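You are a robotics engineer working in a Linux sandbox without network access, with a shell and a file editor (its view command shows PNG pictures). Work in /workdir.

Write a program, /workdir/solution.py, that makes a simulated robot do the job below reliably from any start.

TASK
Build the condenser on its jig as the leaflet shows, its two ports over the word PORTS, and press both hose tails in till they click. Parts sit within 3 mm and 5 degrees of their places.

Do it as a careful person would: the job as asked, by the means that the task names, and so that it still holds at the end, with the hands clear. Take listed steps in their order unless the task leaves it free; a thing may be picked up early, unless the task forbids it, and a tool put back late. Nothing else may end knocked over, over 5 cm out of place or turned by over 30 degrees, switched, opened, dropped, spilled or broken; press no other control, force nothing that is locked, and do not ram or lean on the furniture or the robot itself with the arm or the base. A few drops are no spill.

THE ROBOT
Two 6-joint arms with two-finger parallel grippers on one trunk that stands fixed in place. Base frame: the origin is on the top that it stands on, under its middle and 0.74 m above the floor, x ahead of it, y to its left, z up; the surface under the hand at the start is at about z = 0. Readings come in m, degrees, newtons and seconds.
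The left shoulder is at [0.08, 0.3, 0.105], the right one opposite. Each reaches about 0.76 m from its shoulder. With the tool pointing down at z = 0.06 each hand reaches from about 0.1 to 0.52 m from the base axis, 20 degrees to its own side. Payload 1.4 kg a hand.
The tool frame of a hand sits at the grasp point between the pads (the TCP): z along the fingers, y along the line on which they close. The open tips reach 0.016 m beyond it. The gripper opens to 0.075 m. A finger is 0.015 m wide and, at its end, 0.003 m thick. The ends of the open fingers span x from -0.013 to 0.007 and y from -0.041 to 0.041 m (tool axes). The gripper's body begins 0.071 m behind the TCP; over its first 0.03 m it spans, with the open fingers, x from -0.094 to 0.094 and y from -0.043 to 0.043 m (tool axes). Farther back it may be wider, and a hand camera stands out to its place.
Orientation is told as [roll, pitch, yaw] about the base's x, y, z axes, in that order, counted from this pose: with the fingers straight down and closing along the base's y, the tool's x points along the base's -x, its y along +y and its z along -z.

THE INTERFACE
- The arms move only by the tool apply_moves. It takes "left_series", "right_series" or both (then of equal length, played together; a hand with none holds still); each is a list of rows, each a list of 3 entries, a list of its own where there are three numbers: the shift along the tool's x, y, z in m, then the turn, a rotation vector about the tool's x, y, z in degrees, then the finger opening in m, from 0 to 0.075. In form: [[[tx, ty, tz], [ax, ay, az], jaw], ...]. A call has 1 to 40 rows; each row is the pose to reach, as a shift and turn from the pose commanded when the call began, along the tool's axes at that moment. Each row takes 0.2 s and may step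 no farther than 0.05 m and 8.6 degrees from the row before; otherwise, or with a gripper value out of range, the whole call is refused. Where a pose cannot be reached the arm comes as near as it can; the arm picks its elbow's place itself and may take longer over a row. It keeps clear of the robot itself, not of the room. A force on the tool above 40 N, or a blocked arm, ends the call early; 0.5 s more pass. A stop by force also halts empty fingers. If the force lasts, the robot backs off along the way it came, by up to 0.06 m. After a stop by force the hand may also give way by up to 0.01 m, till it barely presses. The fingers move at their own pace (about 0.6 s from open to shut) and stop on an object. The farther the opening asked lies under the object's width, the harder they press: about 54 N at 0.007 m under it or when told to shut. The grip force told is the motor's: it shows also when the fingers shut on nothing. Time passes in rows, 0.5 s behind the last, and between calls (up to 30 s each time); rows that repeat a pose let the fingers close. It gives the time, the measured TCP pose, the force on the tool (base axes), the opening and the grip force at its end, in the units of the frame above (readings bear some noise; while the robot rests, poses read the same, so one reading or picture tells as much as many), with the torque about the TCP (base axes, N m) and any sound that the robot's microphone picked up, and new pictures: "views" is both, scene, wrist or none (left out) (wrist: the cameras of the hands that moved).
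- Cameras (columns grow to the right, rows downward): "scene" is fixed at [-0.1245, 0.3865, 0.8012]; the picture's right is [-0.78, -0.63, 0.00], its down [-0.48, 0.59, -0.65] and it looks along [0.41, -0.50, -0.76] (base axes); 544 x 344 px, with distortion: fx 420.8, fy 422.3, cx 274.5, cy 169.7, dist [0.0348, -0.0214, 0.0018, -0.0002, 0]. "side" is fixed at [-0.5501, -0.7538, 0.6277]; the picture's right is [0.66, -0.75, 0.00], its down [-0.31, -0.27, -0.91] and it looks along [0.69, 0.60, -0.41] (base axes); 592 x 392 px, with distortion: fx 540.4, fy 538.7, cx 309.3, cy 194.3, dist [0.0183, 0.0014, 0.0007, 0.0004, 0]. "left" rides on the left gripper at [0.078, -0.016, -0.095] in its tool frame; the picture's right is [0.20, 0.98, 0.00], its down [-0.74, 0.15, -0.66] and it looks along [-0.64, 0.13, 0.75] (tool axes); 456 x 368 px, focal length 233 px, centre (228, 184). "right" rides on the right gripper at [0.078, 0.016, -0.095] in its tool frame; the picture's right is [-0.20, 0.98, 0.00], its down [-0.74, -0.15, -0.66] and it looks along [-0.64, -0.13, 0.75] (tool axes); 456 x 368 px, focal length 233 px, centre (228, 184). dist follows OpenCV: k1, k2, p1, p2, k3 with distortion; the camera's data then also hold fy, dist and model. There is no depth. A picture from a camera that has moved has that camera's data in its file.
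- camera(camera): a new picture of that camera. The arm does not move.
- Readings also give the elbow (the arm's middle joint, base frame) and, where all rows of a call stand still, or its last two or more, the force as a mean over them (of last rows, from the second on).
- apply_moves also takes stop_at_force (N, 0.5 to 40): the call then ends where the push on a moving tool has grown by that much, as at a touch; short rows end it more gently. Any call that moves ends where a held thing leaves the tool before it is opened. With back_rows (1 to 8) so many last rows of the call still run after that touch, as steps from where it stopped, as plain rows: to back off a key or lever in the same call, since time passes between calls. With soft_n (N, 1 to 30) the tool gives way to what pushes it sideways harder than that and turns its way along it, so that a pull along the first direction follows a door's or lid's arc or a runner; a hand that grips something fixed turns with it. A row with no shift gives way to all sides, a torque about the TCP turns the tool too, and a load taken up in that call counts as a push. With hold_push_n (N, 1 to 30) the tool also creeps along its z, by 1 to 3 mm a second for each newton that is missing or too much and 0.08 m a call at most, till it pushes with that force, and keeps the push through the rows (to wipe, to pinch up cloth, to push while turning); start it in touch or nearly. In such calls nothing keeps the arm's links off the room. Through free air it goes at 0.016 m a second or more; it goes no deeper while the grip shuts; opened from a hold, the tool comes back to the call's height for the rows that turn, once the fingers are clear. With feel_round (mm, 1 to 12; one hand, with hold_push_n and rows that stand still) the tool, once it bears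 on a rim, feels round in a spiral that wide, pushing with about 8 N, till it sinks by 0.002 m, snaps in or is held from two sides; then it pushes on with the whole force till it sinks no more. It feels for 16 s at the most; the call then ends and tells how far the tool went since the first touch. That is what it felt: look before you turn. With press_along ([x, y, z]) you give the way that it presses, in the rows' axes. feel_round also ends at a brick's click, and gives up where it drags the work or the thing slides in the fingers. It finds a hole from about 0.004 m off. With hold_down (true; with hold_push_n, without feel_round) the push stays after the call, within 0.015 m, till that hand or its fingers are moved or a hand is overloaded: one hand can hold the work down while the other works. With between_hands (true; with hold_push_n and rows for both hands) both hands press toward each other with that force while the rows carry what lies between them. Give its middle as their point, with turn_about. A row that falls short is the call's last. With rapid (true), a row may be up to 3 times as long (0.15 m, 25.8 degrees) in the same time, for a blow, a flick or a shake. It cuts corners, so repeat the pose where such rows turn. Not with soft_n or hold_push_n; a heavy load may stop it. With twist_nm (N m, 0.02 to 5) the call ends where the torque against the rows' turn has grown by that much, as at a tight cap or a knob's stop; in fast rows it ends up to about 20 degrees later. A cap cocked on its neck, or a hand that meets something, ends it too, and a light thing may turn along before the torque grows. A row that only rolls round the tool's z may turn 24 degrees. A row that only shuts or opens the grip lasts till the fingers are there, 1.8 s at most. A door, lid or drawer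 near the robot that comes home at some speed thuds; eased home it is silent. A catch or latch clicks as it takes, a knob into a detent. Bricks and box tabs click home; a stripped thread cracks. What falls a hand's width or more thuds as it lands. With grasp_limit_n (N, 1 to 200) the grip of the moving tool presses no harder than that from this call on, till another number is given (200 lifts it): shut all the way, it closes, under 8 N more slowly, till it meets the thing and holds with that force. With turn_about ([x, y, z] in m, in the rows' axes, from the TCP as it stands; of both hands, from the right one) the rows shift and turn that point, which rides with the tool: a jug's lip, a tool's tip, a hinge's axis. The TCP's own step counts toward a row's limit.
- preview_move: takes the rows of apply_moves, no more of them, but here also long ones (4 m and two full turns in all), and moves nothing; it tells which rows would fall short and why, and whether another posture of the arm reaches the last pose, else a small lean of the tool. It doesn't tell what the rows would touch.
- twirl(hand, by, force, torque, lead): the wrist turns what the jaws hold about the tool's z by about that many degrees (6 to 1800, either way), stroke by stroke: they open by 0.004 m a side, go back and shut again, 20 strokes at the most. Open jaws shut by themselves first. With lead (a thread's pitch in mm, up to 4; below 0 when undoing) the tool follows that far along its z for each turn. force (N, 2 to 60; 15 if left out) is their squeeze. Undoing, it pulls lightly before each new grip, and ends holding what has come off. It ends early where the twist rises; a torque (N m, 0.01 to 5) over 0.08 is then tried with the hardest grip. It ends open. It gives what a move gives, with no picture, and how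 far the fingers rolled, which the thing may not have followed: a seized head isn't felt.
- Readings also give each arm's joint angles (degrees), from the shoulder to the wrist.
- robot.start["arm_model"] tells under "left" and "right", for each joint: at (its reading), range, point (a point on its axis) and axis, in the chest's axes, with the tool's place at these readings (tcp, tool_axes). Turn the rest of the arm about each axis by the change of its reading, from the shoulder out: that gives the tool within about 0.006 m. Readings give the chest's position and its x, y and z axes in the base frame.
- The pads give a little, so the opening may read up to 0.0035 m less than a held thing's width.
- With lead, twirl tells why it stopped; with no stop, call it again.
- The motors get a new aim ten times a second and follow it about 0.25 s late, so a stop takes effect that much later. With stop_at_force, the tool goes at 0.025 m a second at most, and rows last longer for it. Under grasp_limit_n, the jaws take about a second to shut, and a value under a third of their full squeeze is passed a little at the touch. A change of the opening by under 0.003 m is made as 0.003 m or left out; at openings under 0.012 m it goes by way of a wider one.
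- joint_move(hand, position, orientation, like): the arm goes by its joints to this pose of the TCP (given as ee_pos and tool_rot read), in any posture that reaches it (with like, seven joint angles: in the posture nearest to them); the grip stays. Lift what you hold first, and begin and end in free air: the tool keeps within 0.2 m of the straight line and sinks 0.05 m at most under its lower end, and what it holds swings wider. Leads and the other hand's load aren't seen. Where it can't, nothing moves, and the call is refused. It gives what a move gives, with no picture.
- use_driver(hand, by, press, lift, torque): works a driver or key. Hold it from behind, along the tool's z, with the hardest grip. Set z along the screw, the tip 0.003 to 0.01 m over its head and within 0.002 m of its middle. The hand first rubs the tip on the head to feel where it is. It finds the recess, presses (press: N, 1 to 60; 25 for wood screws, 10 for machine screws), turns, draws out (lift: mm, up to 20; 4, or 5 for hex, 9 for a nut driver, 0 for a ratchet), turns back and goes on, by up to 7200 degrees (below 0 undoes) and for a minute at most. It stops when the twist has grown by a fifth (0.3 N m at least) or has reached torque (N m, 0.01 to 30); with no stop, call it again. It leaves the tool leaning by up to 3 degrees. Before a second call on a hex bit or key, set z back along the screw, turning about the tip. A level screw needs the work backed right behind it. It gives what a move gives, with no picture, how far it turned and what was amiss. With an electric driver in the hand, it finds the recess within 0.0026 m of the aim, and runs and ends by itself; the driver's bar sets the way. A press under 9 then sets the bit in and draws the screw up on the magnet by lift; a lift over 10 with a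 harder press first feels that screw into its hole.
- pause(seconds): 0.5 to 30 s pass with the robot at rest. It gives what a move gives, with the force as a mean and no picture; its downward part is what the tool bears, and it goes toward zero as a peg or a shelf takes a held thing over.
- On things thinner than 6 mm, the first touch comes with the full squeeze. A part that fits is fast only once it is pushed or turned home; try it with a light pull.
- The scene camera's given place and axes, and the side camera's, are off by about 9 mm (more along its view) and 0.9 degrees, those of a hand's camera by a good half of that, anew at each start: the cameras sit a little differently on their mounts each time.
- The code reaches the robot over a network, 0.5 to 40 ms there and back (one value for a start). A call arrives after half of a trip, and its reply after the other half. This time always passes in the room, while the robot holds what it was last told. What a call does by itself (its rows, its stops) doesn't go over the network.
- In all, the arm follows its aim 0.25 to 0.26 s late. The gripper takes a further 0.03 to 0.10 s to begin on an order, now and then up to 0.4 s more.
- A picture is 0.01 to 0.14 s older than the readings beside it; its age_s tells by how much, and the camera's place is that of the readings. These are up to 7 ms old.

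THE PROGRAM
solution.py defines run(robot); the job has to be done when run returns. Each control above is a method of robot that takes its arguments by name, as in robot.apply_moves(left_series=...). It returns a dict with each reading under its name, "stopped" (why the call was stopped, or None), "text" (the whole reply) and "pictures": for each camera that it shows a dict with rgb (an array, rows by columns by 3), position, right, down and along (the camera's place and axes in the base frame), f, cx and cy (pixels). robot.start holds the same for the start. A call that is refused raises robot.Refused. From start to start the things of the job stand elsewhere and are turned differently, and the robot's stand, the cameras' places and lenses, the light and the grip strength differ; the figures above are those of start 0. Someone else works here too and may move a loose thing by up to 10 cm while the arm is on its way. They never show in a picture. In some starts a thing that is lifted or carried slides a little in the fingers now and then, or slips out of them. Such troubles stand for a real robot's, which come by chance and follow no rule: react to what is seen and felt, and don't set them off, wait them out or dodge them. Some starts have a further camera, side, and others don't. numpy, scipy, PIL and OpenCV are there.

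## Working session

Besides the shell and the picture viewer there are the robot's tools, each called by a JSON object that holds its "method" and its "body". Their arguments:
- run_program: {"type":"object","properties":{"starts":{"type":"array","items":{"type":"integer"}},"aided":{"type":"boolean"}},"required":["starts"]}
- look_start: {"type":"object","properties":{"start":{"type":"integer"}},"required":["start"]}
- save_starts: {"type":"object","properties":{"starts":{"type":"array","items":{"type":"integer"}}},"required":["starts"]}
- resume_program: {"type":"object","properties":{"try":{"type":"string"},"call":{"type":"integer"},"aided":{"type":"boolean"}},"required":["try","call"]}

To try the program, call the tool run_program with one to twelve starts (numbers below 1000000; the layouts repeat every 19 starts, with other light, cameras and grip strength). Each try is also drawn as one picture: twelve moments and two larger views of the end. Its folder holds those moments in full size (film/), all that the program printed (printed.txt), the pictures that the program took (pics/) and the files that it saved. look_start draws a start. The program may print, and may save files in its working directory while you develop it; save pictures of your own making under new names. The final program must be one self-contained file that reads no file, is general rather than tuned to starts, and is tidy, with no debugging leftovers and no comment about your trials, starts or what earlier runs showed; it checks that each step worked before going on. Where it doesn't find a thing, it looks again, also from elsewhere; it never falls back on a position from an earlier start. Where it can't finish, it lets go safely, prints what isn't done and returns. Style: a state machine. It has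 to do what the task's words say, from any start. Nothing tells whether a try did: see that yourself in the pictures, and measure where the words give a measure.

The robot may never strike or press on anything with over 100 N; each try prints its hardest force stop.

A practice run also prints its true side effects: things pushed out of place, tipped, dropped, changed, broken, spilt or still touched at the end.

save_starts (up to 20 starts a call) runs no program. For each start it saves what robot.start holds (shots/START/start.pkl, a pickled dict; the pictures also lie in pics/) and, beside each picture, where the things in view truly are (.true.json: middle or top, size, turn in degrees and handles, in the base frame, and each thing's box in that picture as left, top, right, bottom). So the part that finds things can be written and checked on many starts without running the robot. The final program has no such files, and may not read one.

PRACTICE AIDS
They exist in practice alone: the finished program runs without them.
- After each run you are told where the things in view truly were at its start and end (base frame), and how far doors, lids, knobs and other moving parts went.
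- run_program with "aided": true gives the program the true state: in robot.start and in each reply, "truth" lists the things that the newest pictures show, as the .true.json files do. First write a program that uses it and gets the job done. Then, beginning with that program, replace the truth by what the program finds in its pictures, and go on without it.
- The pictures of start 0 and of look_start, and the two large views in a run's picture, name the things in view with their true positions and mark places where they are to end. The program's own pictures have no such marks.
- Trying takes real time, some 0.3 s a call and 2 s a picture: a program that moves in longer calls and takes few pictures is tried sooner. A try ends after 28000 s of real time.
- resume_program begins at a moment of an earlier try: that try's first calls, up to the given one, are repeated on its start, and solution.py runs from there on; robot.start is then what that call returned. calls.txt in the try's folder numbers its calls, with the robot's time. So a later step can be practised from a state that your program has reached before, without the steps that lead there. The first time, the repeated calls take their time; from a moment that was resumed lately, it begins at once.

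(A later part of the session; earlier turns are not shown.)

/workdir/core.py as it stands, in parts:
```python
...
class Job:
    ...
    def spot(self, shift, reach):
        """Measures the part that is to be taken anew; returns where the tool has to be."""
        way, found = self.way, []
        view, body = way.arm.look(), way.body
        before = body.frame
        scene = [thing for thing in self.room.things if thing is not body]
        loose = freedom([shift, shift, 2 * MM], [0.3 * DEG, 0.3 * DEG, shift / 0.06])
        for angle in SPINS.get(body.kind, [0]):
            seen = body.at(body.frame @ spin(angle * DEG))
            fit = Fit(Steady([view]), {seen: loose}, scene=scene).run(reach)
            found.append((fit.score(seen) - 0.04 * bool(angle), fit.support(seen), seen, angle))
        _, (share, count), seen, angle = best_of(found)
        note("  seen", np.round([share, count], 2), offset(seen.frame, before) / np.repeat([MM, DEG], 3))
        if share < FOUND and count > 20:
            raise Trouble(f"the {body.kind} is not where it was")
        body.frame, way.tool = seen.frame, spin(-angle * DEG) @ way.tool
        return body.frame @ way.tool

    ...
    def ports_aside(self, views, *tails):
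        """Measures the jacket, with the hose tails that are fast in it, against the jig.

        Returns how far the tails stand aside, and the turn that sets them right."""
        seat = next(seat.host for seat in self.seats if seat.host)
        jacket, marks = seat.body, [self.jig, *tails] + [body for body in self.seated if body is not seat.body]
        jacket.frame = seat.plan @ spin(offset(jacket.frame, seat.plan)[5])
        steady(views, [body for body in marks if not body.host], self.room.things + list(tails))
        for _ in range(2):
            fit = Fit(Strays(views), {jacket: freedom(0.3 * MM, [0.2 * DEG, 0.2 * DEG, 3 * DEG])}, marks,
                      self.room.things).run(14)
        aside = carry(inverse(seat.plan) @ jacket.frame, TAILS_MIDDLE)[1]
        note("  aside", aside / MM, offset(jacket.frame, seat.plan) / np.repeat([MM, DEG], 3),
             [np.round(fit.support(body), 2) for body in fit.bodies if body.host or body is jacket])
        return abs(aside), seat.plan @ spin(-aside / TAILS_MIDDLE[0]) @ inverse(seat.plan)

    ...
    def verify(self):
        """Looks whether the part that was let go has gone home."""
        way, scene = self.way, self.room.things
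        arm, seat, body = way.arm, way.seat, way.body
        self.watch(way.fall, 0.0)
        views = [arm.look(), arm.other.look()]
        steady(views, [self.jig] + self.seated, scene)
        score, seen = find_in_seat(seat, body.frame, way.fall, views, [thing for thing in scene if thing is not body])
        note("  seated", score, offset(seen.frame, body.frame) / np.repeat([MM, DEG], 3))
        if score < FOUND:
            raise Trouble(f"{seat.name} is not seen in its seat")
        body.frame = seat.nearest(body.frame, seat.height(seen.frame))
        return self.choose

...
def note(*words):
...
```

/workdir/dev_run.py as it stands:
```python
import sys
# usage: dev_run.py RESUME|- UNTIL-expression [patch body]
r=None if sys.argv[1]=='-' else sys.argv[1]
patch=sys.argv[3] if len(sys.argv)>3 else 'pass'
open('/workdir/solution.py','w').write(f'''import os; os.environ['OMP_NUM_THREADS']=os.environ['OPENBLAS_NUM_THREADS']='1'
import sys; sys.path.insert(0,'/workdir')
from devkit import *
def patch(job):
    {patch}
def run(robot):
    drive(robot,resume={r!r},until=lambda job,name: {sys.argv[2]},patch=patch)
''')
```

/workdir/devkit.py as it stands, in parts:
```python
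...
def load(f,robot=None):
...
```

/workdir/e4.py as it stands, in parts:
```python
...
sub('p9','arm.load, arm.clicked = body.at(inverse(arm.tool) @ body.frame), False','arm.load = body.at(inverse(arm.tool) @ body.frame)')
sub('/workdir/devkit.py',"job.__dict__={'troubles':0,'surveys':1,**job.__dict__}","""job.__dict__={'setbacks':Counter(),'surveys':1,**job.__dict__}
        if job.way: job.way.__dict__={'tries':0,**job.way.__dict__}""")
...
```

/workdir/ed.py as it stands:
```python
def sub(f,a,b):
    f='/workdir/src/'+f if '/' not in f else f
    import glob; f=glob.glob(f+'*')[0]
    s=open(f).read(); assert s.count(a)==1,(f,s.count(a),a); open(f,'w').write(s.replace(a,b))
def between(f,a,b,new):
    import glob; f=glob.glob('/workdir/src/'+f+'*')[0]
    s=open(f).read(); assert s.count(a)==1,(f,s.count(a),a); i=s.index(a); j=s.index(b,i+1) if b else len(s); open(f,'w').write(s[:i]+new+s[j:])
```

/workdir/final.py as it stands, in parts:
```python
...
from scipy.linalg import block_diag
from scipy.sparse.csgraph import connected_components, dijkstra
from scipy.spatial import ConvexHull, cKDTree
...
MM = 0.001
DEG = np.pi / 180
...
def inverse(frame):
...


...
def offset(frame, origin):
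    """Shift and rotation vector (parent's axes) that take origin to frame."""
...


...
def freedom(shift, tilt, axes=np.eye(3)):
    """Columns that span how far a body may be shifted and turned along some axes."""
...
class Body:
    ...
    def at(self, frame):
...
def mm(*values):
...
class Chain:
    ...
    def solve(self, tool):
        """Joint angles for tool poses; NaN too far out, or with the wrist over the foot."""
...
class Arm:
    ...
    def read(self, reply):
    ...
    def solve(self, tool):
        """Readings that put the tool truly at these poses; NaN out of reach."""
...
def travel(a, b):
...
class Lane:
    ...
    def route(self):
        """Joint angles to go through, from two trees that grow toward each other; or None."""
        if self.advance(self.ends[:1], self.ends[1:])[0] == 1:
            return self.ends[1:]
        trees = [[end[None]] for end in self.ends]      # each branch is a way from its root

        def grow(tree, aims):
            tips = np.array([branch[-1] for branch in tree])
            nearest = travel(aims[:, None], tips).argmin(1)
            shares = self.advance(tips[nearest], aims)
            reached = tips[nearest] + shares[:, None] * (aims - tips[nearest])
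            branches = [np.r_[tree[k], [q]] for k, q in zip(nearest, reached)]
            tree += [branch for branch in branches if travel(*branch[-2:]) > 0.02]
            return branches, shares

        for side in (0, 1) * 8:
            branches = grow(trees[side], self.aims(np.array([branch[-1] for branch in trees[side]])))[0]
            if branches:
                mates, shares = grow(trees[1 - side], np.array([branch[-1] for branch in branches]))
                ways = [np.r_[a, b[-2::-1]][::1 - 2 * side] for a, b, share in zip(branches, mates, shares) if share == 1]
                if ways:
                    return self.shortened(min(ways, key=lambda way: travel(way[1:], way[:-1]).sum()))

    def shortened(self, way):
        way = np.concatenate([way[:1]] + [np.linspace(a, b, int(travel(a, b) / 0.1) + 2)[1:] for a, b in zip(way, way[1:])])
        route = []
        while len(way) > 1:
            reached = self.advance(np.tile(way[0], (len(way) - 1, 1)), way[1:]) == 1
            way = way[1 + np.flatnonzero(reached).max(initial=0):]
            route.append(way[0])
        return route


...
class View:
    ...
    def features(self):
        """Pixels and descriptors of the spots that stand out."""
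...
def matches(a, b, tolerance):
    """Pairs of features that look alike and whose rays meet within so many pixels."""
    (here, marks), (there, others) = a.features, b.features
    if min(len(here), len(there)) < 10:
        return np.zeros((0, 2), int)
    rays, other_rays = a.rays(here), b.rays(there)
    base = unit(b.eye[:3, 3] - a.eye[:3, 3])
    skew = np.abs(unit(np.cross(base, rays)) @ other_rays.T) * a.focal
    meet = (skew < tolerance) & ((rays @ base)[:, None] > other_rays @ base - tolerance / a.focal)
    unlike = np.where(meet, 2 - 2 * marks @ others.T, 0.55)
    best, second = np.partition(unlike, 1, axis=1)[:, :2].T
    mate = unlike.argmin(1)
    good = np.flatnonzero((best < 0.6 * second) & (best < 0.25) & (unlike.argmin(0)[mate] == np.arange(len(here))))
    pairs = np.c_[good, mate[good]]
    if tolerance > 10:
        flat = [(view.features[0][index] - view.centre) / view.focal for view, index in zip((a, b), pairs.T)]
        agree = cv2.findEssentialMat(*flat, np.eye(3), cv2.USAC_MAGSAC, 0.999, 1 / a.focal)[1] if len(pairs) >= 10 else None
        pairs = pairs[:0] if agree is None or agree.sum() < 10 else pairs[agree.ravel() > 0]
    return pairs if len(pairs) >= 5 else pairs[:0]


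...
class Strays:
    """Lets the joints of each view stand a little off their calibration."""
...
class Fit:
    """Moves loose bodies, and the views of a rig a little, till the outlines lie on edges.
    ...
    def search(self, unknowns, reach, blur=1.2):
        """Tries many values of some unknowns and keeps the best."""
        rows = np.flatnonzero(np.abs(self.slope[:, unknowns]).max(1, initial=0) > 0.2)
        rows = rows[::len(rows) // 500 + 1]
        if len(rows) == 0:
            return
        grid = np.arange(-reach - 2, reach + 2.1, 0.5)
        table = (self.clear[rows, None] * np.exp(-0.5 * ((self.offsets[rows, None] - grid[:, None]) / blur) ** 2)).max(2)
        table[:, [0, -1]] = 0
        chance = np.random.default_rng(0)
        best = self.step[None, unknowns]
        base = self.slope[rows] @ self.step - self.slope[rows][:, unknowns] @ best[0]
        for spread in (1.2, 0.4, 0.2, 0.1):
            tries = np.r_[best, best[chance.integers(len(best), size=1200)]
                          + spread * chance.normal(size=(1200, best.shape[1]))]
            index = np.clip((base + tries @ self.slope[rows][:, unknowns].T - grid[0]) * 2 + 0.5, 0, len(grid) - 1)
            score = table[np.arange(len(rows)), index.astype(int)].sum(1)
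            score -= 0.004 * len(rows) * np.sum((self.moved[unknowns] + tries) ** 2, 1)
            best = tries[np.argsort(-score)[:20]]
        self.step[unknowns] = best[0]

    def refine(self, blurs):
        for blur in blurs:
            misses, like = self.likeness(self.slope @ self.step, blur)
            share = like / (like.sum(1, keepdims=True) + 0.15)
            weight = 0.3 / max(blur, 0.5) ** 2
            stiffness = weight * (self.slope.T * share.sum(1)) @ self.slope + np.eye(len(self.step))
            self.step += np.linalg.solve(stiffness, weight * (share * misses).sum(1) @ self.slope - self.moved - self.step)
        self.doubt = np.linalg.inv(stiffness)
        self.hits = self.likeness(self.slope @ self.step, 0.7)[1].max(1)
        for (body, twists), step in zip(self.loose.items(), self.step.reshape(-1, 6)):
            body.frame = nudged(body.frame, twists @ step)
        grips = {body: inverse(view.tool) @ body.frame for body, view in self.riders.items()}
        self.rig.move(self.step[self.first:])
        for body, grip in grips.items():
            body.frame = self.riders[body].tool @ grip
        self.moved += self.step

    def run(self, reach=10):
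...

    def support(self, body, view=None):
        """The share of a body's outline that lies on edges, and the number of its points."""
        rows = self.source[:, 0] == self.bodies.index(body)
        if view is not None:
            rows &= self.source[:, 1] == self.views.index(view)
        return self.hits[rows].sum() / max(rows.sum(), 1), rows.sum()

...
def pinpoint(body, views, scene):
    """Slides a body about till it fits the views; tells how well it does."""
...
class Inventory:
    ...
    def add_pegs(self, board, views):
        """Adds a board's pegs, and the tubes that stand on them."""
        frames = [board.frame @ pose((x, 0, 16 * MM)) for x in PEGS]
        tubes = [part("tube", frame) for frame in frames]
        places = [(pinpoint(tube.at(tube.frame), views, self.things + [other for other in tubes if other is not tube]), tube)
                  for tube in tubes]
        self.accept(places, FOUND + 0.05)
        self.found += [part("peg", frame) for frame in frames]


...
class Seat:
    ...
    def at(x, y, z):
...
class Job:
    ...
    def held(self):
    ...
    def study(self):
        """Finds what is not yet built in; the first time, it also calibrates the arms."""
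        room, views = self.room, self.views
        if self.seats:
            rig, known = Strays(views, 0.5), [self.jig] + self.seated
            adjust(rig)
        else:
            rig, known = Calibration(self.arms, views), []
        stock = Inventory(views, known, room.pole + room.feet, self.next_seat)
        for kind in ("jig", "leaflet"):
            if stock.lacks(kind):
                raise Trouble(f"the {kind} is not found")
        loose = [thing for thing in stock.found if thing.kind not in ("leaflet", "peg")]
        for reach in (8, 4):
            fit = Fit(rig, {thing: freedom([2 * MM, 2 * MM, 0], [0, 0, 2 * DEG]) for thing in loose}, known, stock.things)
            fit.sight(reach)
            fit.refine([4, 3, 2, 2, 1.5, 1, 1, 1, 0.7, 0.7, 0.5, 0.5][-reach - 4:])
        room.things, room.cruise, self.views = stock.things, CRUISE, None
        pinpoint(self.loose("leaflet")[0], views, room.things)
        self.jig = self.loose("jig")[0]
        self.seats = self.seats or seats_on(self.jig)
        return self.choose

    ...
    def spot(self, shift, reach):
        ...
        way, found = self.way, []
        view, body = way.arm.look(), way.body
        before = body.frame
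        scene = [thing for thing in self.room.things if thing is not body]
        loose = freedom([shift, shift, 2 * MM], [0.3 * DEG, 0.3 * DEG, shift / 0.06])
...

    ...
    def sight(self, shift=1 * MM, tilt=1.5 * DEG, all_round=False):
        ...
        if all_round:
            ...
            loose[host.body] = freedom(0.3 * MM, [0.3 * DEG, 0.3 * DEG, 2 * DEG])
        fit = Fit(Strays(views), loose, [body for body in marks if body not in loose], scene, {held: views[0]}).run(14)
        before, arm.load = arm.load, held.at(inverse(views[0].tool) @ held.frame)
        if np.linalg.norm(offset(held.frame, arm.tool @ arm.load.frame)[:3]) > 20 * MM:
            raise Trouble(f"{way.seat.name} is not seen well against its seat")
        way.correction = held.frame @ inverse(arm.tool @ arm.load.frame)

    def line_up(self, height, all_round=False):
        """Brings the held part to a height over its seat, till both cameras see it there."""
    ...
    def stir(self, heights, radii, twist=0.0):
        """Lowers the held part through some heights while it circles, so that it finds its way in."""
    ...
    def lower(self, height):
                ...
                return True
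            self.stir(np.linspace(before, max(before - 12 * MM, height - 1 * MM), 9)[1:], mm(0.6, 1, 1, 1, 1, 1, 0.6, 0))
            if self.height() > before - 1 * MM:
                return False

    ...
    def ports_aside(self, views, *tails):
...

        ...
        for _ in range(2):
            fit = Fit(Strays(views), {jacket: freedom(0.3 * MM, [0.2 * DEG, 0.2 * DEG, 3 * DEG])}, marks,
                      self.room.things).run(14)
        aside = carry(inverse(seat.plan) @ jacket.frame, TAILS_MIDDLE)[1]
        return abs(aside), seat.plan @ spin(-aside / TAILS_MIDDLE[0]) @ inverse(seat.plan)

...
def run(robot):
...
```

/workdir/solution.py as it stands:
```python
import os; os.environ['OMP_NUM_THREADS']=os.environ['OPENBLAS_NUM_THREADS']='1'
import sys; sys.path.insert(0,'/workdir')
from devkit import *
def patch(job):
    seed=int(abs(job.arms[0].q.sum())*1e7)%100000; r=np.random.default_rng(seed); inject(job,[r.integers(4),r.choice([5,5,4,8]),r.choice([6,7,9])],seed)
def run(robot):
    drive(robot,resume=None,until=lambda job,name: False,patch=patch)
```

```bash
cd /workdir && python3 - <<'E'
from ed import *
sub('p0','import connected_components, dijkstra','import connected_components')
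sub('p4','''                ways = [np.r_[a, b[-2::-1]][::1 - 2 * side] for a, b, share in zip(branches, mates, shares) if share == 1]
''','''                ways = [np.r_[a, b[-2::-1]][::1 - 2 * side]
                        for a, b, share in zip(branches, mates, shares) if share == 1]
''')
sub('p4','''        way = np.concatenate([way[:1]] + [np.linspace(a, b, int(travel(a, b) / 0.1) + 2)[1:] for a, b in zip(way, way[1:])])
        route = []
''','''        legs = [np.linspace(a, b, int(travel(a, b) / 0.1) + 2)[1:] for a, b in zip(way, way[1:])]
        way, route = np.concatenate([way[:1]] + legs), []
''')
sub('p5','''    if tolerance > 10:
        flat = [(view.features[0][index] - view.centre) / view.focal for view, index in zip((a, b), pairs.T)]
        agree = cv2.findEssentialMat(*flat, np.eye(3), cv2.USAC_MAGSAC, 0.999, 1 / a.focal)[1] if len(pairs) >= 10 else None
''','''    if tolerance > 10:
        if len(pairs) < 10:
            return pairs[:0]
        flat = [(view.features[0][index] - view.centre) / view.focal for view, index in zip((a, b), pairs.T)]
        agree = cv2.findEssentialMat(*flat, np.eye(3), cv2.USAC_MAGSAC, 0.999, 1 / a.focal)[1]
''')
sub('p6','''        table = (self.clear[rows, None] * np.exp(-0.5 * ((self.offsets[rows, None] - grid[:, None]) / blur) ** 2)).max(2)
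''','''        misses = self.offsets[rows, None] - grid[:, None]
        table = (self.clear[rows, None] * np.exp(-0.5 * (misses / blur) ** 2)).max(2)
''')
sub('p6','''            self.step += np.linalg.solve(stiffness, weight * (share * misses).sum(1) @ self.slope - self.moved - self.step)
        self.doubt = np.linalg.inv(stiffness)
''','''            pull = weight * (share * misses).sum(1) @ self.slope - self.moved - self.step
            self.step += np.linalg.solve(stiffness, pull)
''')
sub('p7','''        places = [(pinpoint(tube.at(tube.frame), views, self.things + [other for other in tubes if other is not tube]), tube)
                  for tube in tubes]
''','''        places = [(pinpoint(tube.at(tube.frame), views, self.things + tubes[:k] + tubes[k + 1:]), tube)
                  for k, tube in enumerate(tubes)]
''')
sub('p9','''        loose = [thing for thing in stock.found if thing.kind not in ("leaflet", "peg")]
        for reach in (8, 4):
            fit = Fit(rig, {thing: freedom([2 * MM, 2 * MM, 0], [0, 0, 2 * DEG]) for thing in loose}, known, stock.things)
''','''        loose = {thing: freedom([2 * MM, 2 * MM, 0], [0, 0, 2 * DEG])
                 for thing in stock.found if thing.kind not in ("leaflet", "peg")}
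        for reach in (8, 4):
            fit = Fit(rig, loose, known, stock.things)
''')
sub('p9','''            self.stir(np.linspace(before, max(before - 12 * MM, height - 1 * MM), 9)[1:], mm(0.6, 1, 1, 1, 1, 1, 0.6, 0))
''','''            heights = np.linspace(before, max(before - 12 * MM, height - 1 * MM), 9)[1:]
            self.stir(heights, mm(0.6, 1, 1, 1, 1, 1, 0.6, 0))
''')
sub('p9','''        before = body.frame
        scene =''','''        scene =''')
sub('p9','offset(seen.frame, before) /','offset(seen.frame, body.frame) /')
between('p9','''        fit = Fit(Strays(views), loose, [body for body in marks''','''        if np.linalg.norm(offset(held.frame''','''        Fit(Strays(views), loose, [body for body in marks if body not in loose], scene, {held: views[0]}).run(14)
        note("  held", [np.round(LAST[0].support(held, view), 2) for view in views],
             [np.round(LAST[0].support(body)[0], 2) for body in marks],
             offset(inverse(views[0].tool) @ held.frame, arm.load.frame) / np.repeat([MM, DEG], 3),
             offset(host.body.frame, host.plan) / np.repeat([MM, DEG], 3) if host else "")
        arm.load = held.at(inverse(views[0].tool) @ held.frame)
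''')
sub('p9','''            fit = Fit(Strays(views), {jacket: freedom(0.3 * MM, [0.2 * DEG, 0.2 * DEG, 3 * DEG])}, marks,
                      self.room.things).run(14)
''','''            loose = {jacket: freedom(0.3 * MM, [0.2 * DEG, 0.2 * DEG, 3 * DEG])}
            Fit(Strays(views), loose, marks, self.room.things).run(14)
''')
sub('p9','[np.round(fit.support(body), 2) for body in fit.bodies if','[np.round(LAST[0].support(body), 2) for body in LAST[0].bodies if')
sub('p6','''    def support(self, body, view=None):
        """The share of a body's outline that lies on edges, and the number of its points."""
        rows = self.source[:, 0] == self.bodies.index(body)
        if view is not None:
            rows &= self.source[:, 1] == self.views.index(view)
''','''    def support(self, body):
        """The share of a body's outline that lies on edges, and the number of its points."""
        rows = self.source[:, 0] == self.bodies.index(body)
''')
s=open('devkit.py').read()
s+='''
core.LAST=[None]
_orun=core.Fit.run
def _run(s,*a,**k): core.LAST[0]=s; return _orun(s,*a,**k)
core.Fit.run=_run
def _support(self,body,view=None):
    rows=self.source[:,0]==self.bodies.index(body)
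    if view is not None: rows&=self.source[:,1]==self.views.index(view)
    return self.hits[rows].sum()/max(rows.sum(),1),rows.sum()
core.Fit.support=_support
'''
open('devkit.py','w').write(s)
E
python3 build.py; grep -n "doubt\b\|source" final.py | head; python3 -c "import final"
```

```text
unused in move {'step'}
1256:        self.slope, self.offsets, self.clear, self.source = map(np.concatenate, zip(*found))
1313:        rows = self.source[:, 0] == self.bodies.index(body)
1354:        doubt = 0.1 if swing else 0.04 * any((slide, turned))
1355:        return fit.score(held) - doubt, held.at(inverse(tool) @ held.frame)
```

```bash
cd /workdir && python3 dev_run.py - "False"
```

```text
(no output)
```

{"method": "run_program", "body": {"starts": [39,40,41,42,43,44,45,46,47,51,52,54]}}

```text
start 39: the program ran to its end; ended at 1240 s after 647 calls; force stops 0; side effects: none; picture: runs/034_start39/film.png
truly, at the start (base frame, m): vapour tube middle [0.294, 0.161, 0.076], turned -98.0 degrees; vapour tube middle [0.288, 0.114, 0.076], turned -98.0 degrees; vapour tube middle [0.281, 0.066, 0.076], turned -98.0 degrees; vapour tube middle [0.274, 0.019, 0.076], turned -98.0 degrees; drilled collar middle [0.476, 0.252, 0.016], turned -44.0 degrees; drilled collar middle [0.472, 0.142, 0.016], turned -154.0 degrees; water jacket middle [0.446, -0.202, 0.053], turned -90.0 degrees; copper cone middle [0.342, -0.245, 0.033], turned -156.0 degrees; brass hose tail middle [0.245, -0.168, 0.01], turned 29.0 degrees; brass hose tail middle [0.17, -0.34, 0.01], turned -21.0 degrees; peg board middle [0.284, 0.09, 0.021], turned -98.0 degrees; leaflet middle [0.642, -0.052, 0.133], turned -86.0 degrees
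truly, at the end (base frame, m): vapour tube middle [0.33, -0.09, 0.082], turned -79.0 degrees; vapour tube middle [0.35, -0.09, 0.082], turned -89.0 degrees; vapour tube middle [0.351, -0.11, 0.082], turned -169.0 degrees; vapour tube middle [0.33, -0.11, 0.082], turned -146.0 degrees; drilled collar middle [0.34, -0.1, 0.028], turned -90.0 degrees; drilled collar middle [0.341, -0.1, 0.137], turned 180.0 degrees; water jacket middle [0.331, -0.1, 0.082], turned -90.0 degrees; copper cone middle [0.341, -0.1, 0.171], turned -114.0 degrees; brass hose tail middle [0.282, -0.1, 0.057], turned 90.0 degrees; brass hose tail middle [0.282, -0.1, 0.107], turned -90.0 degrees; peg board middle [0.284, 0.089, 0.021], turned -98.0 degrees; leaflet middle [0.642, -0.052, 0.133], turned -86.0 degrees
calls 647 seated 10 wall 1985

start 40: the program ran to its end; ended at 1154 s after 594 calls; force stops 0; side effects: none; picture: runs/034_start40/film.png
truly, at the start (base frame, m): vapour tube middle [0.37, 0.259, 0.076], turned -75.0 degrees; vapour tube middle [0.382, 0.213, 0.076], turned -75.0 degrees; vapour tube middle [0.395, 0.166, 0.076], turned -75.0 degrees; vapour tube middle [0.407, 0.12, 0.076], turned -75.0 degrees; drilled collar middle [0.211, 0.226, 0.016], turned -50.0 degrees; drilled collar middle [0.249, 0.025, 0.016], turned -39.0 degrees; water jacket middle [0.361, -0.25, 0.053], turned -82.0 degrees; copper cone middle [0.182, -0.237, 0.033], turned -19.0 degrees; brass hose tail middle [0.267, -0.215, 0.01], turned 17.0 degrees; brass hose tail middle [0.344, -0.326, 0.01], turned 9.0 degrees; peg board middle [0.388, 0.19, 0.021], turned -75.0 degrees; leaflet middle [0.608, -0.094, 0.133], turned -104.0 degrees
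truly, at the end (base frame, m): vapour tube middle [0.33, -0.111, 0.082], turned -79.0 degrees; vapour tube middle [0.33, -0.09, 0.082], turned -34.0 degrees; vapour tube middle [0.35, -0.09, 0.082], turned -79.0 degrees; vapour tube middle [0.35, -0.111, 0.082], turned -146.0 degrees; drilled collar middle [0.34, -0.101, 0.137], turned -91.0 degrees; drilled collar middle [0.34, -0.1, 0.028], turned -180.0 degrees; water jacket middle [0.33, -0.101, 0.082], turned -88.0 degrees; copper cone middle [0.341, -0.101, 0.171], turned 30.0 degrees; brass hose tail middle [0.282, -0.102, 0.107], turned 92.0 degrees; brass hose tail middle [0.282, -0.102, 0.057], turned -88.0 degrees; peg board middle [0.387, 0.187, 0.021], turned -75.0 degrees; leaflet middle [0.608, -0.094, 0.133], turned -104.0 degrees
calls 594 seated 10 wall 1908

start 41: the program ran to its end; ended at 1475 s after 700 calls; force stops 0; side effects: none; picture: runs/034_start41/film.png
truly, at the start (base frame, m): vapour tube middle [0.426, 0.138, 0.076], turned -73.0 degrees; vapour tube middle [0.441, 0.092, 0.076], turned -73.0 degrees; vapour tube middle [0.455, 0.046, 0.076], turned -73.0 degrees; vapour tube middle [0.469, 0.001, 0.076], turned -73.0 degrees; drilled collar middle [0.181, -0.091, 0.016], turned -143.0 degrees; drilled collar middle [0.327, 0.176, 0.016], turned 79.0 degrees; water jacket middle [0.412, -0.306, 0.053], turned -28.0 degrees; copper cone middle [0.579, -0.504, 0.033], turned 34.0 degrees; brass hose tail middle [0.227, -0.202, 0.01], turned 31.0 degrees; brass hose tail middle [0.317, -0.411, 0.01], turned 12.0 degrees; peg board middle [0.448, 0.069, 0.021], turned -73.0 degrees; leaflet middle [0.649, -0.173, 0.133], turned -85.0 degrees
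truly, at the end (base frame, m): vapour tube middle [0.33, -0.14, 0.082], turned -34.0 degrees; vapour tube middle [0.351, -0.14, 0.082], turned -34.0 degrees; vapour tube middle [0.351, -0.16, 0.082], turned -146.0 degrees; vapour tube middle [0.33, -0.16, 0.082], turned -124.0 degrees; drilled collar middle [0.34, -0.15, 0.028], turned 0.0 degrees; drilled collar middle [0.34, -0.15, 0.137], turned -178.0 degrees; water jacket middle [0.331, -0.149, 0.082], turned -90.0 degrees; copper cone middle [0.34, -0.149, 0.171], turned -41.0 degrees; brass hose tail middle [0.282, -0.149, 0.107], turned -90.0 degrees; brass hose tail middle [0.282, -0.149, 0.057], turned 90.0 degrees; leaflet middle [0.649, -0.173, 0.133], turned -85.0 degrees; peg board middle [0.446, 0.068, 0.021], turned -72.0 degrees
calls 700 seated 10 wall 2175

start 42: the program ran to its end; ended at 1445 s after 730 calls; force stops 0; side effects: none; picture: runs/034_start42/film.png
truly, at the start (base frame, m): vapour tube middle [0.399, 0.256, 0.076], turned -78.0 degrees; vapour tube middle [0.409, 0.209, 0.076], turned -78.0 degrees; vapour tube middle [0.418, 0.162, 0.076], turned -78.0 degrees; vapour tube middle [0.428, 0.115, 0.076], turned -78.0 degrees; drilled collar middle [0.142, -0.192, 0.016], turned 42.0 degrees; drilled collar middle [0.456, -0.001, 0.016], turned 42.0 degrees; water jacket middle [0.411, -0.234, 0.053], turned -66.0 degrees; copper cone middle [0.32, -0.449, 0.033], turned 140.0 degrees; brass hose tail middle [0.262, -0.242, 0.01], turned -8.0 degrees; brass hose tail middle [0.179, -0.347, 0.01], turned -1.0 degrees; peg board middle [0.414, 0.186, 0.021], turned -78.0 degrees; leaflet middle [0.647, -0.196, 0.133], turned -88.0 degrees
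truly, at the end (base frame, m): vapour tube middle [0.33, -0.11, 0.082], turned -79.0 degrees; vapour tube middle [0.33, -0.09, 0.082], turned -146.0 degrees; drilled collar middle [0.341, -0.1, 0.137], turned 89.0 degrees; drilled collar middle [0.34, -0.1, 0.028], turned -90.0 degrees; water jacket middle [0.331, -0.1, 0.082], turned -90.0 degrees; copper cone middle [0.34, -0.1, 0.171], turned -160.0 degrees; brass hose tail middle [0.282, -0.099, 0.057], turned 90.0 degrees; brass hose tail middle [0.282, -0.099, 0.107], turned -90.0 degrees; peg board middle [0.413, 0.185, 0.021], turned -79.0 degrees; leaflet middle [0.647, -0.196, 0.133], turned -88.0 degrees
calls 730 seated 10 wall 2222

start 43: the program ran to its end; ended at 3062 s after 1329 calls; force stops 0; side effects: none; picture: runs/034_start43/film.png
truly, at the start (base frame, m): vapour tube middle [0.413, 0.195, 0.076], turned -68.0 degrees; vapour tube middle [0.43, 0.151, 0.076], turned -68.0 degrees; vapour tube middle [0.448, 0.106, 0.076], turned -68.0 degrees; vapour tube middle [0.466, 0.061, 0.076], turned -68.0 degrees; drilled collar middle [0.165, 0.037, 0.016], turned 76.0 degrees; drilled collar middle [0.274, 0.157, 0.016], turned 137.0 degrees; water jacket middle [0.382, -0.29, 0.053], turned -50.0 degrees; copper cone middle [0.181, -0.066, 0.033], turned 44.0 degrees; brass hose tail middle [0.255, -0.21, 0.01], turned 24.0 degrees; brass hose tail middle [0.264, -0.277, 0.01], turned 10.0 degrees; peg board middle [0.439, 0.128, 0.021], turned -68.0 degrees; leaflet middle [0.637, -0.105, 0.133], turned -85.0 degrees
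truly, at the end (base frame, m): vapour tube middle [0.33, -0.11, 0.082], turned -70.0 degrees; vapour tube middle [0.33, -0.09, 0.082], turned -12.0 degrees; vapour tube middle [0.35, -0.09, 0.082], turned -79.0 degrees; vapour tube middle [0.35, -0.11, 0.082], turned -102.0 degrees; drilled collar middle [0.341, -0.1, 0.028], turned 0.0 degrees; drilled collar middle [0.5, -0.095, 0.016], turned -99.0 degrees; water jacket middle [0.329, -0.1, 0.094], turned -92.0 degrees; copper cone middle [0.181, -0.066, 0.033], turned 44.0 degrees; brass hose tail middle [0.283, -0.097, 0.065], turned 86.0 degrees; brass hose tail middle [0.279, -0.098, 0.114], turned -91.0 degrees; peg board middle [0.438, 0.127, 0.021], turned -68.0 degrees; leaflet middle [0.638, -0.105, 0.133], turned -85.0 degrees
calls 1329 seated 8 wall 4076

start 44: the program ran to its end; ended at 2255 s after 1026 calls; force stops 0; side effects: none; picture: runs/034_start44/film.png
truly, at the start (base frame, m): vapour tube middle [0.494, 0.166, 0.076], turned -119.0 degrees; vapour tube middle [0.471, 0.124, 0.076], turned -119.0 degrees; vapour tube middle [0.448, 0.083, 0.076], turned -119.0 degrees; vapour tube middle [0.424, 0.041, 0.076], turned -119.0 degrees; drilled collar middle [0.309, -0.01, 0.016], turned 31.0 degrees; drilled collar middle [0.216, 0.187, 0.016], turned 76.0 degrees; water jacket middle [0.348, -0.32, 0.053], turned -39.0 degrees; copper cone middle [0.231, -0.232, 0.033], turned 99.0 degrees; brass hose tail middle [0.231, -0.31, 0.01], turned 40.0 degrees; brass hose tail middle [0.254, -0.404, 0.01], turned -10.0 degrees; peg board middle [0.459, 0.103, 0.021], turned -119.0 degrees; leaflet middle [0.652, -0.165, 0.133], turned -89.0 degrees
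truly, at the end (base frame, m): vapour tube middle [0.33, -0.14, 0.082], turned -146.0 degrees; vapour tube middle [0.351, -0.14, 0.082], turned -101.0 degrees; vapour tube middle [0.351, -0.16, 0.082], turned -169.0 degrees; vapour tube middle [0.33, -0.16, 0.082], turned -146.0 degrees; drilled collar middle [0.34, -0.15, 0.137], turned 2.0 degrees; drilled collar middle [0.34, -0.15, 0.028], turned -90.0 degrees; water jacket middle [0.33, -0.15, 0.082], turned -90.0 degrees; copper cone middle [0.34, -0.15, 0.171], turned 138.0 degrees; brass hose tail middle [0.282, -0.15, 0.057], turned -90.0 degrees; brass hose tail middle [0.282, -0.15, 0.107], turned 90.0 degrees; peg board middle [0.459, 0.104, 0.021], turned -119.0 degrees; leaflet middle [0.652, -0.165, 0.133], turned -89.0 degrees
calls 1026 seated 10 wall 2841

start 45: the program ran to its end; ended at 1231 s after 617 calls; force stops 0; side effects: none; picture: runs/034_start45/film.png
truly, at the start (base frame, m): vapour tube middle [0.462, 0.196, 0.076], turned -89.0 degrees; vapour tube middle [0.462, 0.148, 0.076], turned -89.0 degrees; vapour tube middle [0.463, 0.1, 0.076], turned -89.0 degrees; vapour tube middle [0.464, 0.052, 0.076], turned -89.0 degrees; drilled collar middle [0.455, 0.289, 0.016], turned -161.0 degrees; drilled collar middle [0.245, 0.15, 0.016], turned 115.0 degrees; water jacket middle [0.432, -0.305, 0.053], turned -45.0 degrees; copper cone middle [0.167, -0.072, 0.033], turned 63.0 degrees; brass hose tail middle [0.191, -0.194, 0.01], turned 5.0 degrees; brass hose tail middle [0.151, -0.245, 0.01], turned -4.0 degrees; peg board middle [0.463, 0.124, 0.021], turned -89.0 degrees; leaflet middle [0.633, -0.237, 0.133], turned -91.0 degrees
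truly, at the end (base frame, m): vapour tube middle [0.33, -0.11, 0.082], turned -83.0 degrees; vapour tube middle [0.33, -0.09, 0.082], turned -35.0 degrees; vapour tube middle [0.351, -0.09, 0.082], turned -79.0 degrees; vapour tube middle [0.35, -0.11, 0.082], turned -151.0 degrees; drilled collar middle [0.34, -0.1, 0.137], turned -91.0 degrees; drilled collar middle [0.34, -0.1, 0.028], turned 90.0 degrees; water jacket middle [0.331, -0.099, 0.082], turned -91.0 degrees; copper cone middle [0.34, -0.1, 0.171], turned 43.0 degrees; brass hose tail middle [0.282, -0.098, 0.057], turned 89.0 degrees; brass hose tail middle [0.282, -0.098, 0.107], turned -91.0 degrees; leaflet middle [0.633, -0.237, 0.133], turned -91.0 degrees; peg board middle [0.461, 0.123, 0.021], turned -89.0 degrees
calls 617 seated 10 wall 1919

start 46: the program ran to its end; ended at 1476 s after 710 calls; force stops 0; side effects: none; picture: runs/034_start46/film.png
truly, at the start (base frame, m): vapour tube middle [0.321, 0.214, 0.076], turned -54.0 degrees; vapour tube middle [0.349, 0.175, 0.076], turned -54.0 degrees; vapour tube middle [0.378, 0.136, 0.076], turned -54.0 degrees; vapour tube middle [0.406, 0.098, 0.076], turned -54.0 degrees; drilled collar middle [0.206, -0.091, 0.016], turned -35.0 degrees; drilled collar middle [0.458, 0.003, 0.016], turned 167.0 degrees; water jacket middle [0.366, -0.284, 0.053], turned -44.0 degrees; copper cone middle [0.468, -0.143, 0.033], turned -61.0 degrees; brass hose tail middle [0.243, -0.228, 0.01], turned 21.0 degrees; brass hose tail middle [0.21, -0.351, 0.01], turned 26.0 degrees; peg board middle [0.364, 0.156, 0.021], turned -54.0 degrees; leaflet middle [0.647, -0.149, 0.133], turned -88.0 degrees
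truly, at the end (base frame, m): vapour tube middle [0.33, -0.11, 0.082], turned -56.0 degrees; vapour tube middle [0.351, -0.11, 0.082], turned -34.0 degrees; vapour tube middle [0.33, -0.09, 0.082], turned -12.0 degrees; vapour tube middle [0.35, -0.09, 0.082], turned -68.0 degrees; drilled collar middle [0.34, -0.1, 0.028], turned 0.0 degrees; drilled collar middle [0.34, -0.1, 0.137], turned 93.0 degrees; water jacket middle [0.331, -0.1, 0.082], turned -91.0 degrees; copper cone middle [0.34, -0.1, 0.171], turned -61.0 degrees; brass hose tail middle [0.282, -0.099, 0.107], turned -91.0 degrees; brass hose tail middle [0.282, -0.099, 0.057], turned 89.0 degrees; peg board middle [0.363, 0.155, 0.021], turned -54.0 degrees; leaflet middle [0.647, -0.149, 0.133], turned -88.0 degrees
calls 710 seated 10 wall 2217

start 47: the program ran to its end; ended at 2049 s after 905 calls; force stops 1, the hardest at 42 N; side effects: none; picture: runs/034_start47/film.png
truly, at the start (base frame, m): vapour tube middle [0.45, 0.204, 0.076], turned -94.0 degrees; vapour tube middle [0.447, 0.156, 0.076], turned -94.0 degrees; vapour tube middle [0.444, 0.108, 0.076], turned -94.0 degrees; vapour tube middle [0.441, 0.06, 0.076], turned -94.0 degrees; drilled collar middle [0.089, 0.102, 0.016], turned -50.0 degrees; drilled collar middle [0.216, 0.089, 0.016], turned -36.0 degrees; water jacket middle [0.352, -0.283, 0.053], turned -42.0 degrees; copper cone middle [0.432, -0.401, 0.033], turned 174.0 degrees; brass hose tail middle [0.262, -0.248, 0.01], turned 17.0 degrees; brass hose tail middle [0.264, -0.375, 0.01], turned -1.0 degrees; peg board middle [0.445, 0.132, 0.021], turned -94.0 degrees; leaflet middle [0.618, 0.023, 0.133], turned -97.0 degrees
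truly, at the end (base frame, m): vapour tube middle [0.33, -0.09, 0.082], turned -34.0 degrees; vapour tube middle [0.351, -0.09, 0.082], turned -82.0 degrees; vapour tube middle [0.351, -0.11, 0.082], turned -169.0 degrees; vapour tube middle [0.33, -0.11, 0.082], turned -124.0 degrees; drilled collar middle [0.089, 0.102, 0.016], turned -50.0 degrees; drilled collar middle [0.341, -0.1, 0.028], turned -90.0 degrees; water jacket middle [0.332, -0.096, 0.082], turned -120.0 degrees; copper cone middle [0.432, -0.401, 0.033], turned 174.0 degrees; brass hose tail middle [0.262, -0.248, 0.01], turned 17.0 degrees; brass hose tail middle [0.262, -0.151, 0.01], turned -57.0 degrees; peg board middle [0.444, 0.13, 0.021], turned -93.0 degrees; leaflet middle [0.618, 0.023, 0.133], turned -97.0 degrees
calls 902 seated 6 wall 2913

start 51: the program ran to its end; ended at 1194 s after 601 calls; force stops 0; side effects: none; picture: runs/034_start51/film.png
truly, at the start (base frame, m): vapour tube middle [0.379, 0.248, 0.076], turned -122.0 degrees; vapour tube middle [0.354, 0.207, 0.076], turned -122.0 degrees; vapour tube middle [0.328, 0.167, 0.076], turned -122.0 degrees; vapour tube middle [0.302, 0.126, 0.076], turned -122.0 degrees; drilled collar middle [0.465, 0.348, 0.016], turned -62.0 degrees; drilled collar middle [0.155, 0.235, 0.016], turned -166.0 degrees; water jacket middle [0.363, -0.202, 0.053], turned -68.0 degrees; copper cone middle [0.484, -0.271, 0.033], turned 45.0 degrees; brass hose tail middle [0.136, -0.21, 0.01], turned 22.0 degrees; brass hose tail middle [0.329, -0.322, 0.01], turned 27.0 degrees; peg board middle [0.341, 0.187, 0.021], turned -122.0 degrees; leaflet middle [0.542, 0.056, 0.133], turned -93.0 degrees
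truly, at the end (base frame, m): vapour tube middle [0.28, -0.04, 0.082], turned 169.0 degrees; vapour tube middle [0.301, -0.04, 0.082], turned -101.0 degrees; vapour tube middle [0.3, -0.06, 0.082], turned -177.0 degrees; vapour tube middle [0.28, -0.06, 0.082], turned -126.0 degrees; drilled collar middle [0.291, -0.05, 0.137], turned 1.0 degrees; drilled collar middle [0.29, -0.05, 0.028], turned 0.0 degrees; water jacket middle [0.281, -0.05, 0.082], turned -90.0 degrees; copper cone middle [0.291, -0.05, 0.171], turned 95.0 degrees; brass hose tail middle [0.232, -0.05, 0.107], turned -90.0 degrees; brass hose tail middle [0.232, -0.05, 0.057], turned -89.0 degrees; peg board middle [0.34, 0.186, 0.021], turned -122.0 degrees; leaflet middle [0.542, 0.056, 0.133], turned -93.0 degrees
calls 601 seated 10 wall 1874

start 52: the program ran to its end; ended at 1189 s after 598 calls; force stops 0; side effects: none; picture: runs/034_start52/film.png
truly, at the start (base frame, m): vapour tube middle [0.397, 0.157, 0.076], turned -56.0 degrees; vapour tube middle [0.424, 0.117, 0.076], turned -56.0 degrees; vapour tube middle [0.451, 0.078, 0.076], turned -56.0 degrees; vapour tube middle [0.477, 0.038, 0.076], turned -56.0 degrees; drilled collar middle [0.121, -0.042, 0.016], turned 95.0 degrees; drilled collar middle [0.274, 0.075, 0.016], turned 14.0 degrees; water jacket middle [0.432, -0.218, 0.053], turned -43.0 degrees; copper cone middle [0.178, -0.144, 0.033], turned 6.0 degrees; brass hose tail middle [0.289, -0.223, 0.01], turned -10.0 degrees; brass hose tail middle [0.156, -0.322, 0.01], turned -41.0 degrees; peg board middle [0.437, 0.098, 0.021], turned -56.0 degrees; leaflet middle [0.645, -0.097, 0.133], turned -87.0 degrees
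truly, at the end (base frame, m): vapour tube middle [0.33, -0.11, 0.082], turned -56.0 degrees; vapour tube middle [0.33, -0.09, 0.082], turned -34.0 degrees; vapour tube middle [0.35, -0.09, 0.082], turned -11.0 degrees; vapour tube middle [0.35, -0.11, 0.082], turned -101.0 degrees; drilled collar middle [0.34, -0.1, 0.028], turned 0.0 degrees; drilled collar middle [0.34, -0.1, 0.137], turned 3.0 degrees; water jacket middle [0.331, -0.1, 0.082], turned -90.0 degrees; copper cone middle [0.34, -0.1, 0.171], turned 27.0 degrees; brass hose tail middle [0.282, -0.1, 0.057], turned 90.0 degrees; brass hose tail middle [0.282, -0.1, 0.107], turned -90.0 degrees; peg board middle [0.437, 0.097, 0.021], turned -56.0 degrees; leaflet middle [0.645, -0.097, 0.133], turned -87.0 degrees
calls 598 seated 10 wall 1947

start 54: the program ran to its end; ended at 1274 s after 645 calls; force stops 0; side effects: none; picture: runs/034_start54/film.png
truly, at the start (base frame, m): vapour tube middle [0.47, 0.217, 0.076], turned -79.0 degrees; vapour tube middle [0.479, 0.17, 0.076], turned -79.0 degrees; vapour tube middle [0.489, 0.123, 0.076], turned -79.0 degrees; vapour tube middle [0.498, 0.076, 0.076], turned -79.0 degrees; drilled collar middle [0.201, 0.01, 0.016], turned -95.0 degrees; drilled collar middle [0.376, 0.225, 0.016], turned 51.0 degrees; water jacket middle [0.405, -0.195, 0.053], turned -61.0 degrees; copper cone middle [0.348, -0.328, 0.033], turned 139.0 degrees; brass hose tail middle [0.198, -0.113, 0.01], turned 15.0 degrees; brass hose tail middle [0.299, -0.137, 0.01], turned 2.0 degrees; peg board middle [0.484, 0.147, 0.021], turned -79.0 degrees; leaflet middle [0.657, -0.011, 0.133], turned -91.0 degrees
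truly, at the end (base frame, m): vapour tube middle [0.33, -0.01, 0.082], turned -73.0 degrees; vapour tube middle [0.35, -0.01, 0.082], turned -26.0 degrees; vapour tube middle [0.33, 0.01, 0.082], turned -124.0 degrees; vapour tube middle [0.351, 0.01, 0.082], turned -79.0 degrees; drilled collar middle [0.341, 0.0, 0.137], turned 90.0 degrees; drilled collar middle [0.341, 0.0, 0.028], turned 0.0 degrees; water jacket middle [0.331, 0.0, 0.082], turned -90.0 degrees; copper cone middle [0.341, 0.0, 0.171], turned -160.0 degrees; brass hose tail middle [0.282, 0.0, 0.107], turned 90.0 degrees; brass hose tail middle [0.282, 0.0, 0.057], turned 90.0 degrees; peg board middle [0.483, 0.146, 0.021], turned -79.0 degrees; leaflet middle [0.657, -0.011, 0.133], turned -91.0 degrees
calls 645 seated 10 wall 1997
```

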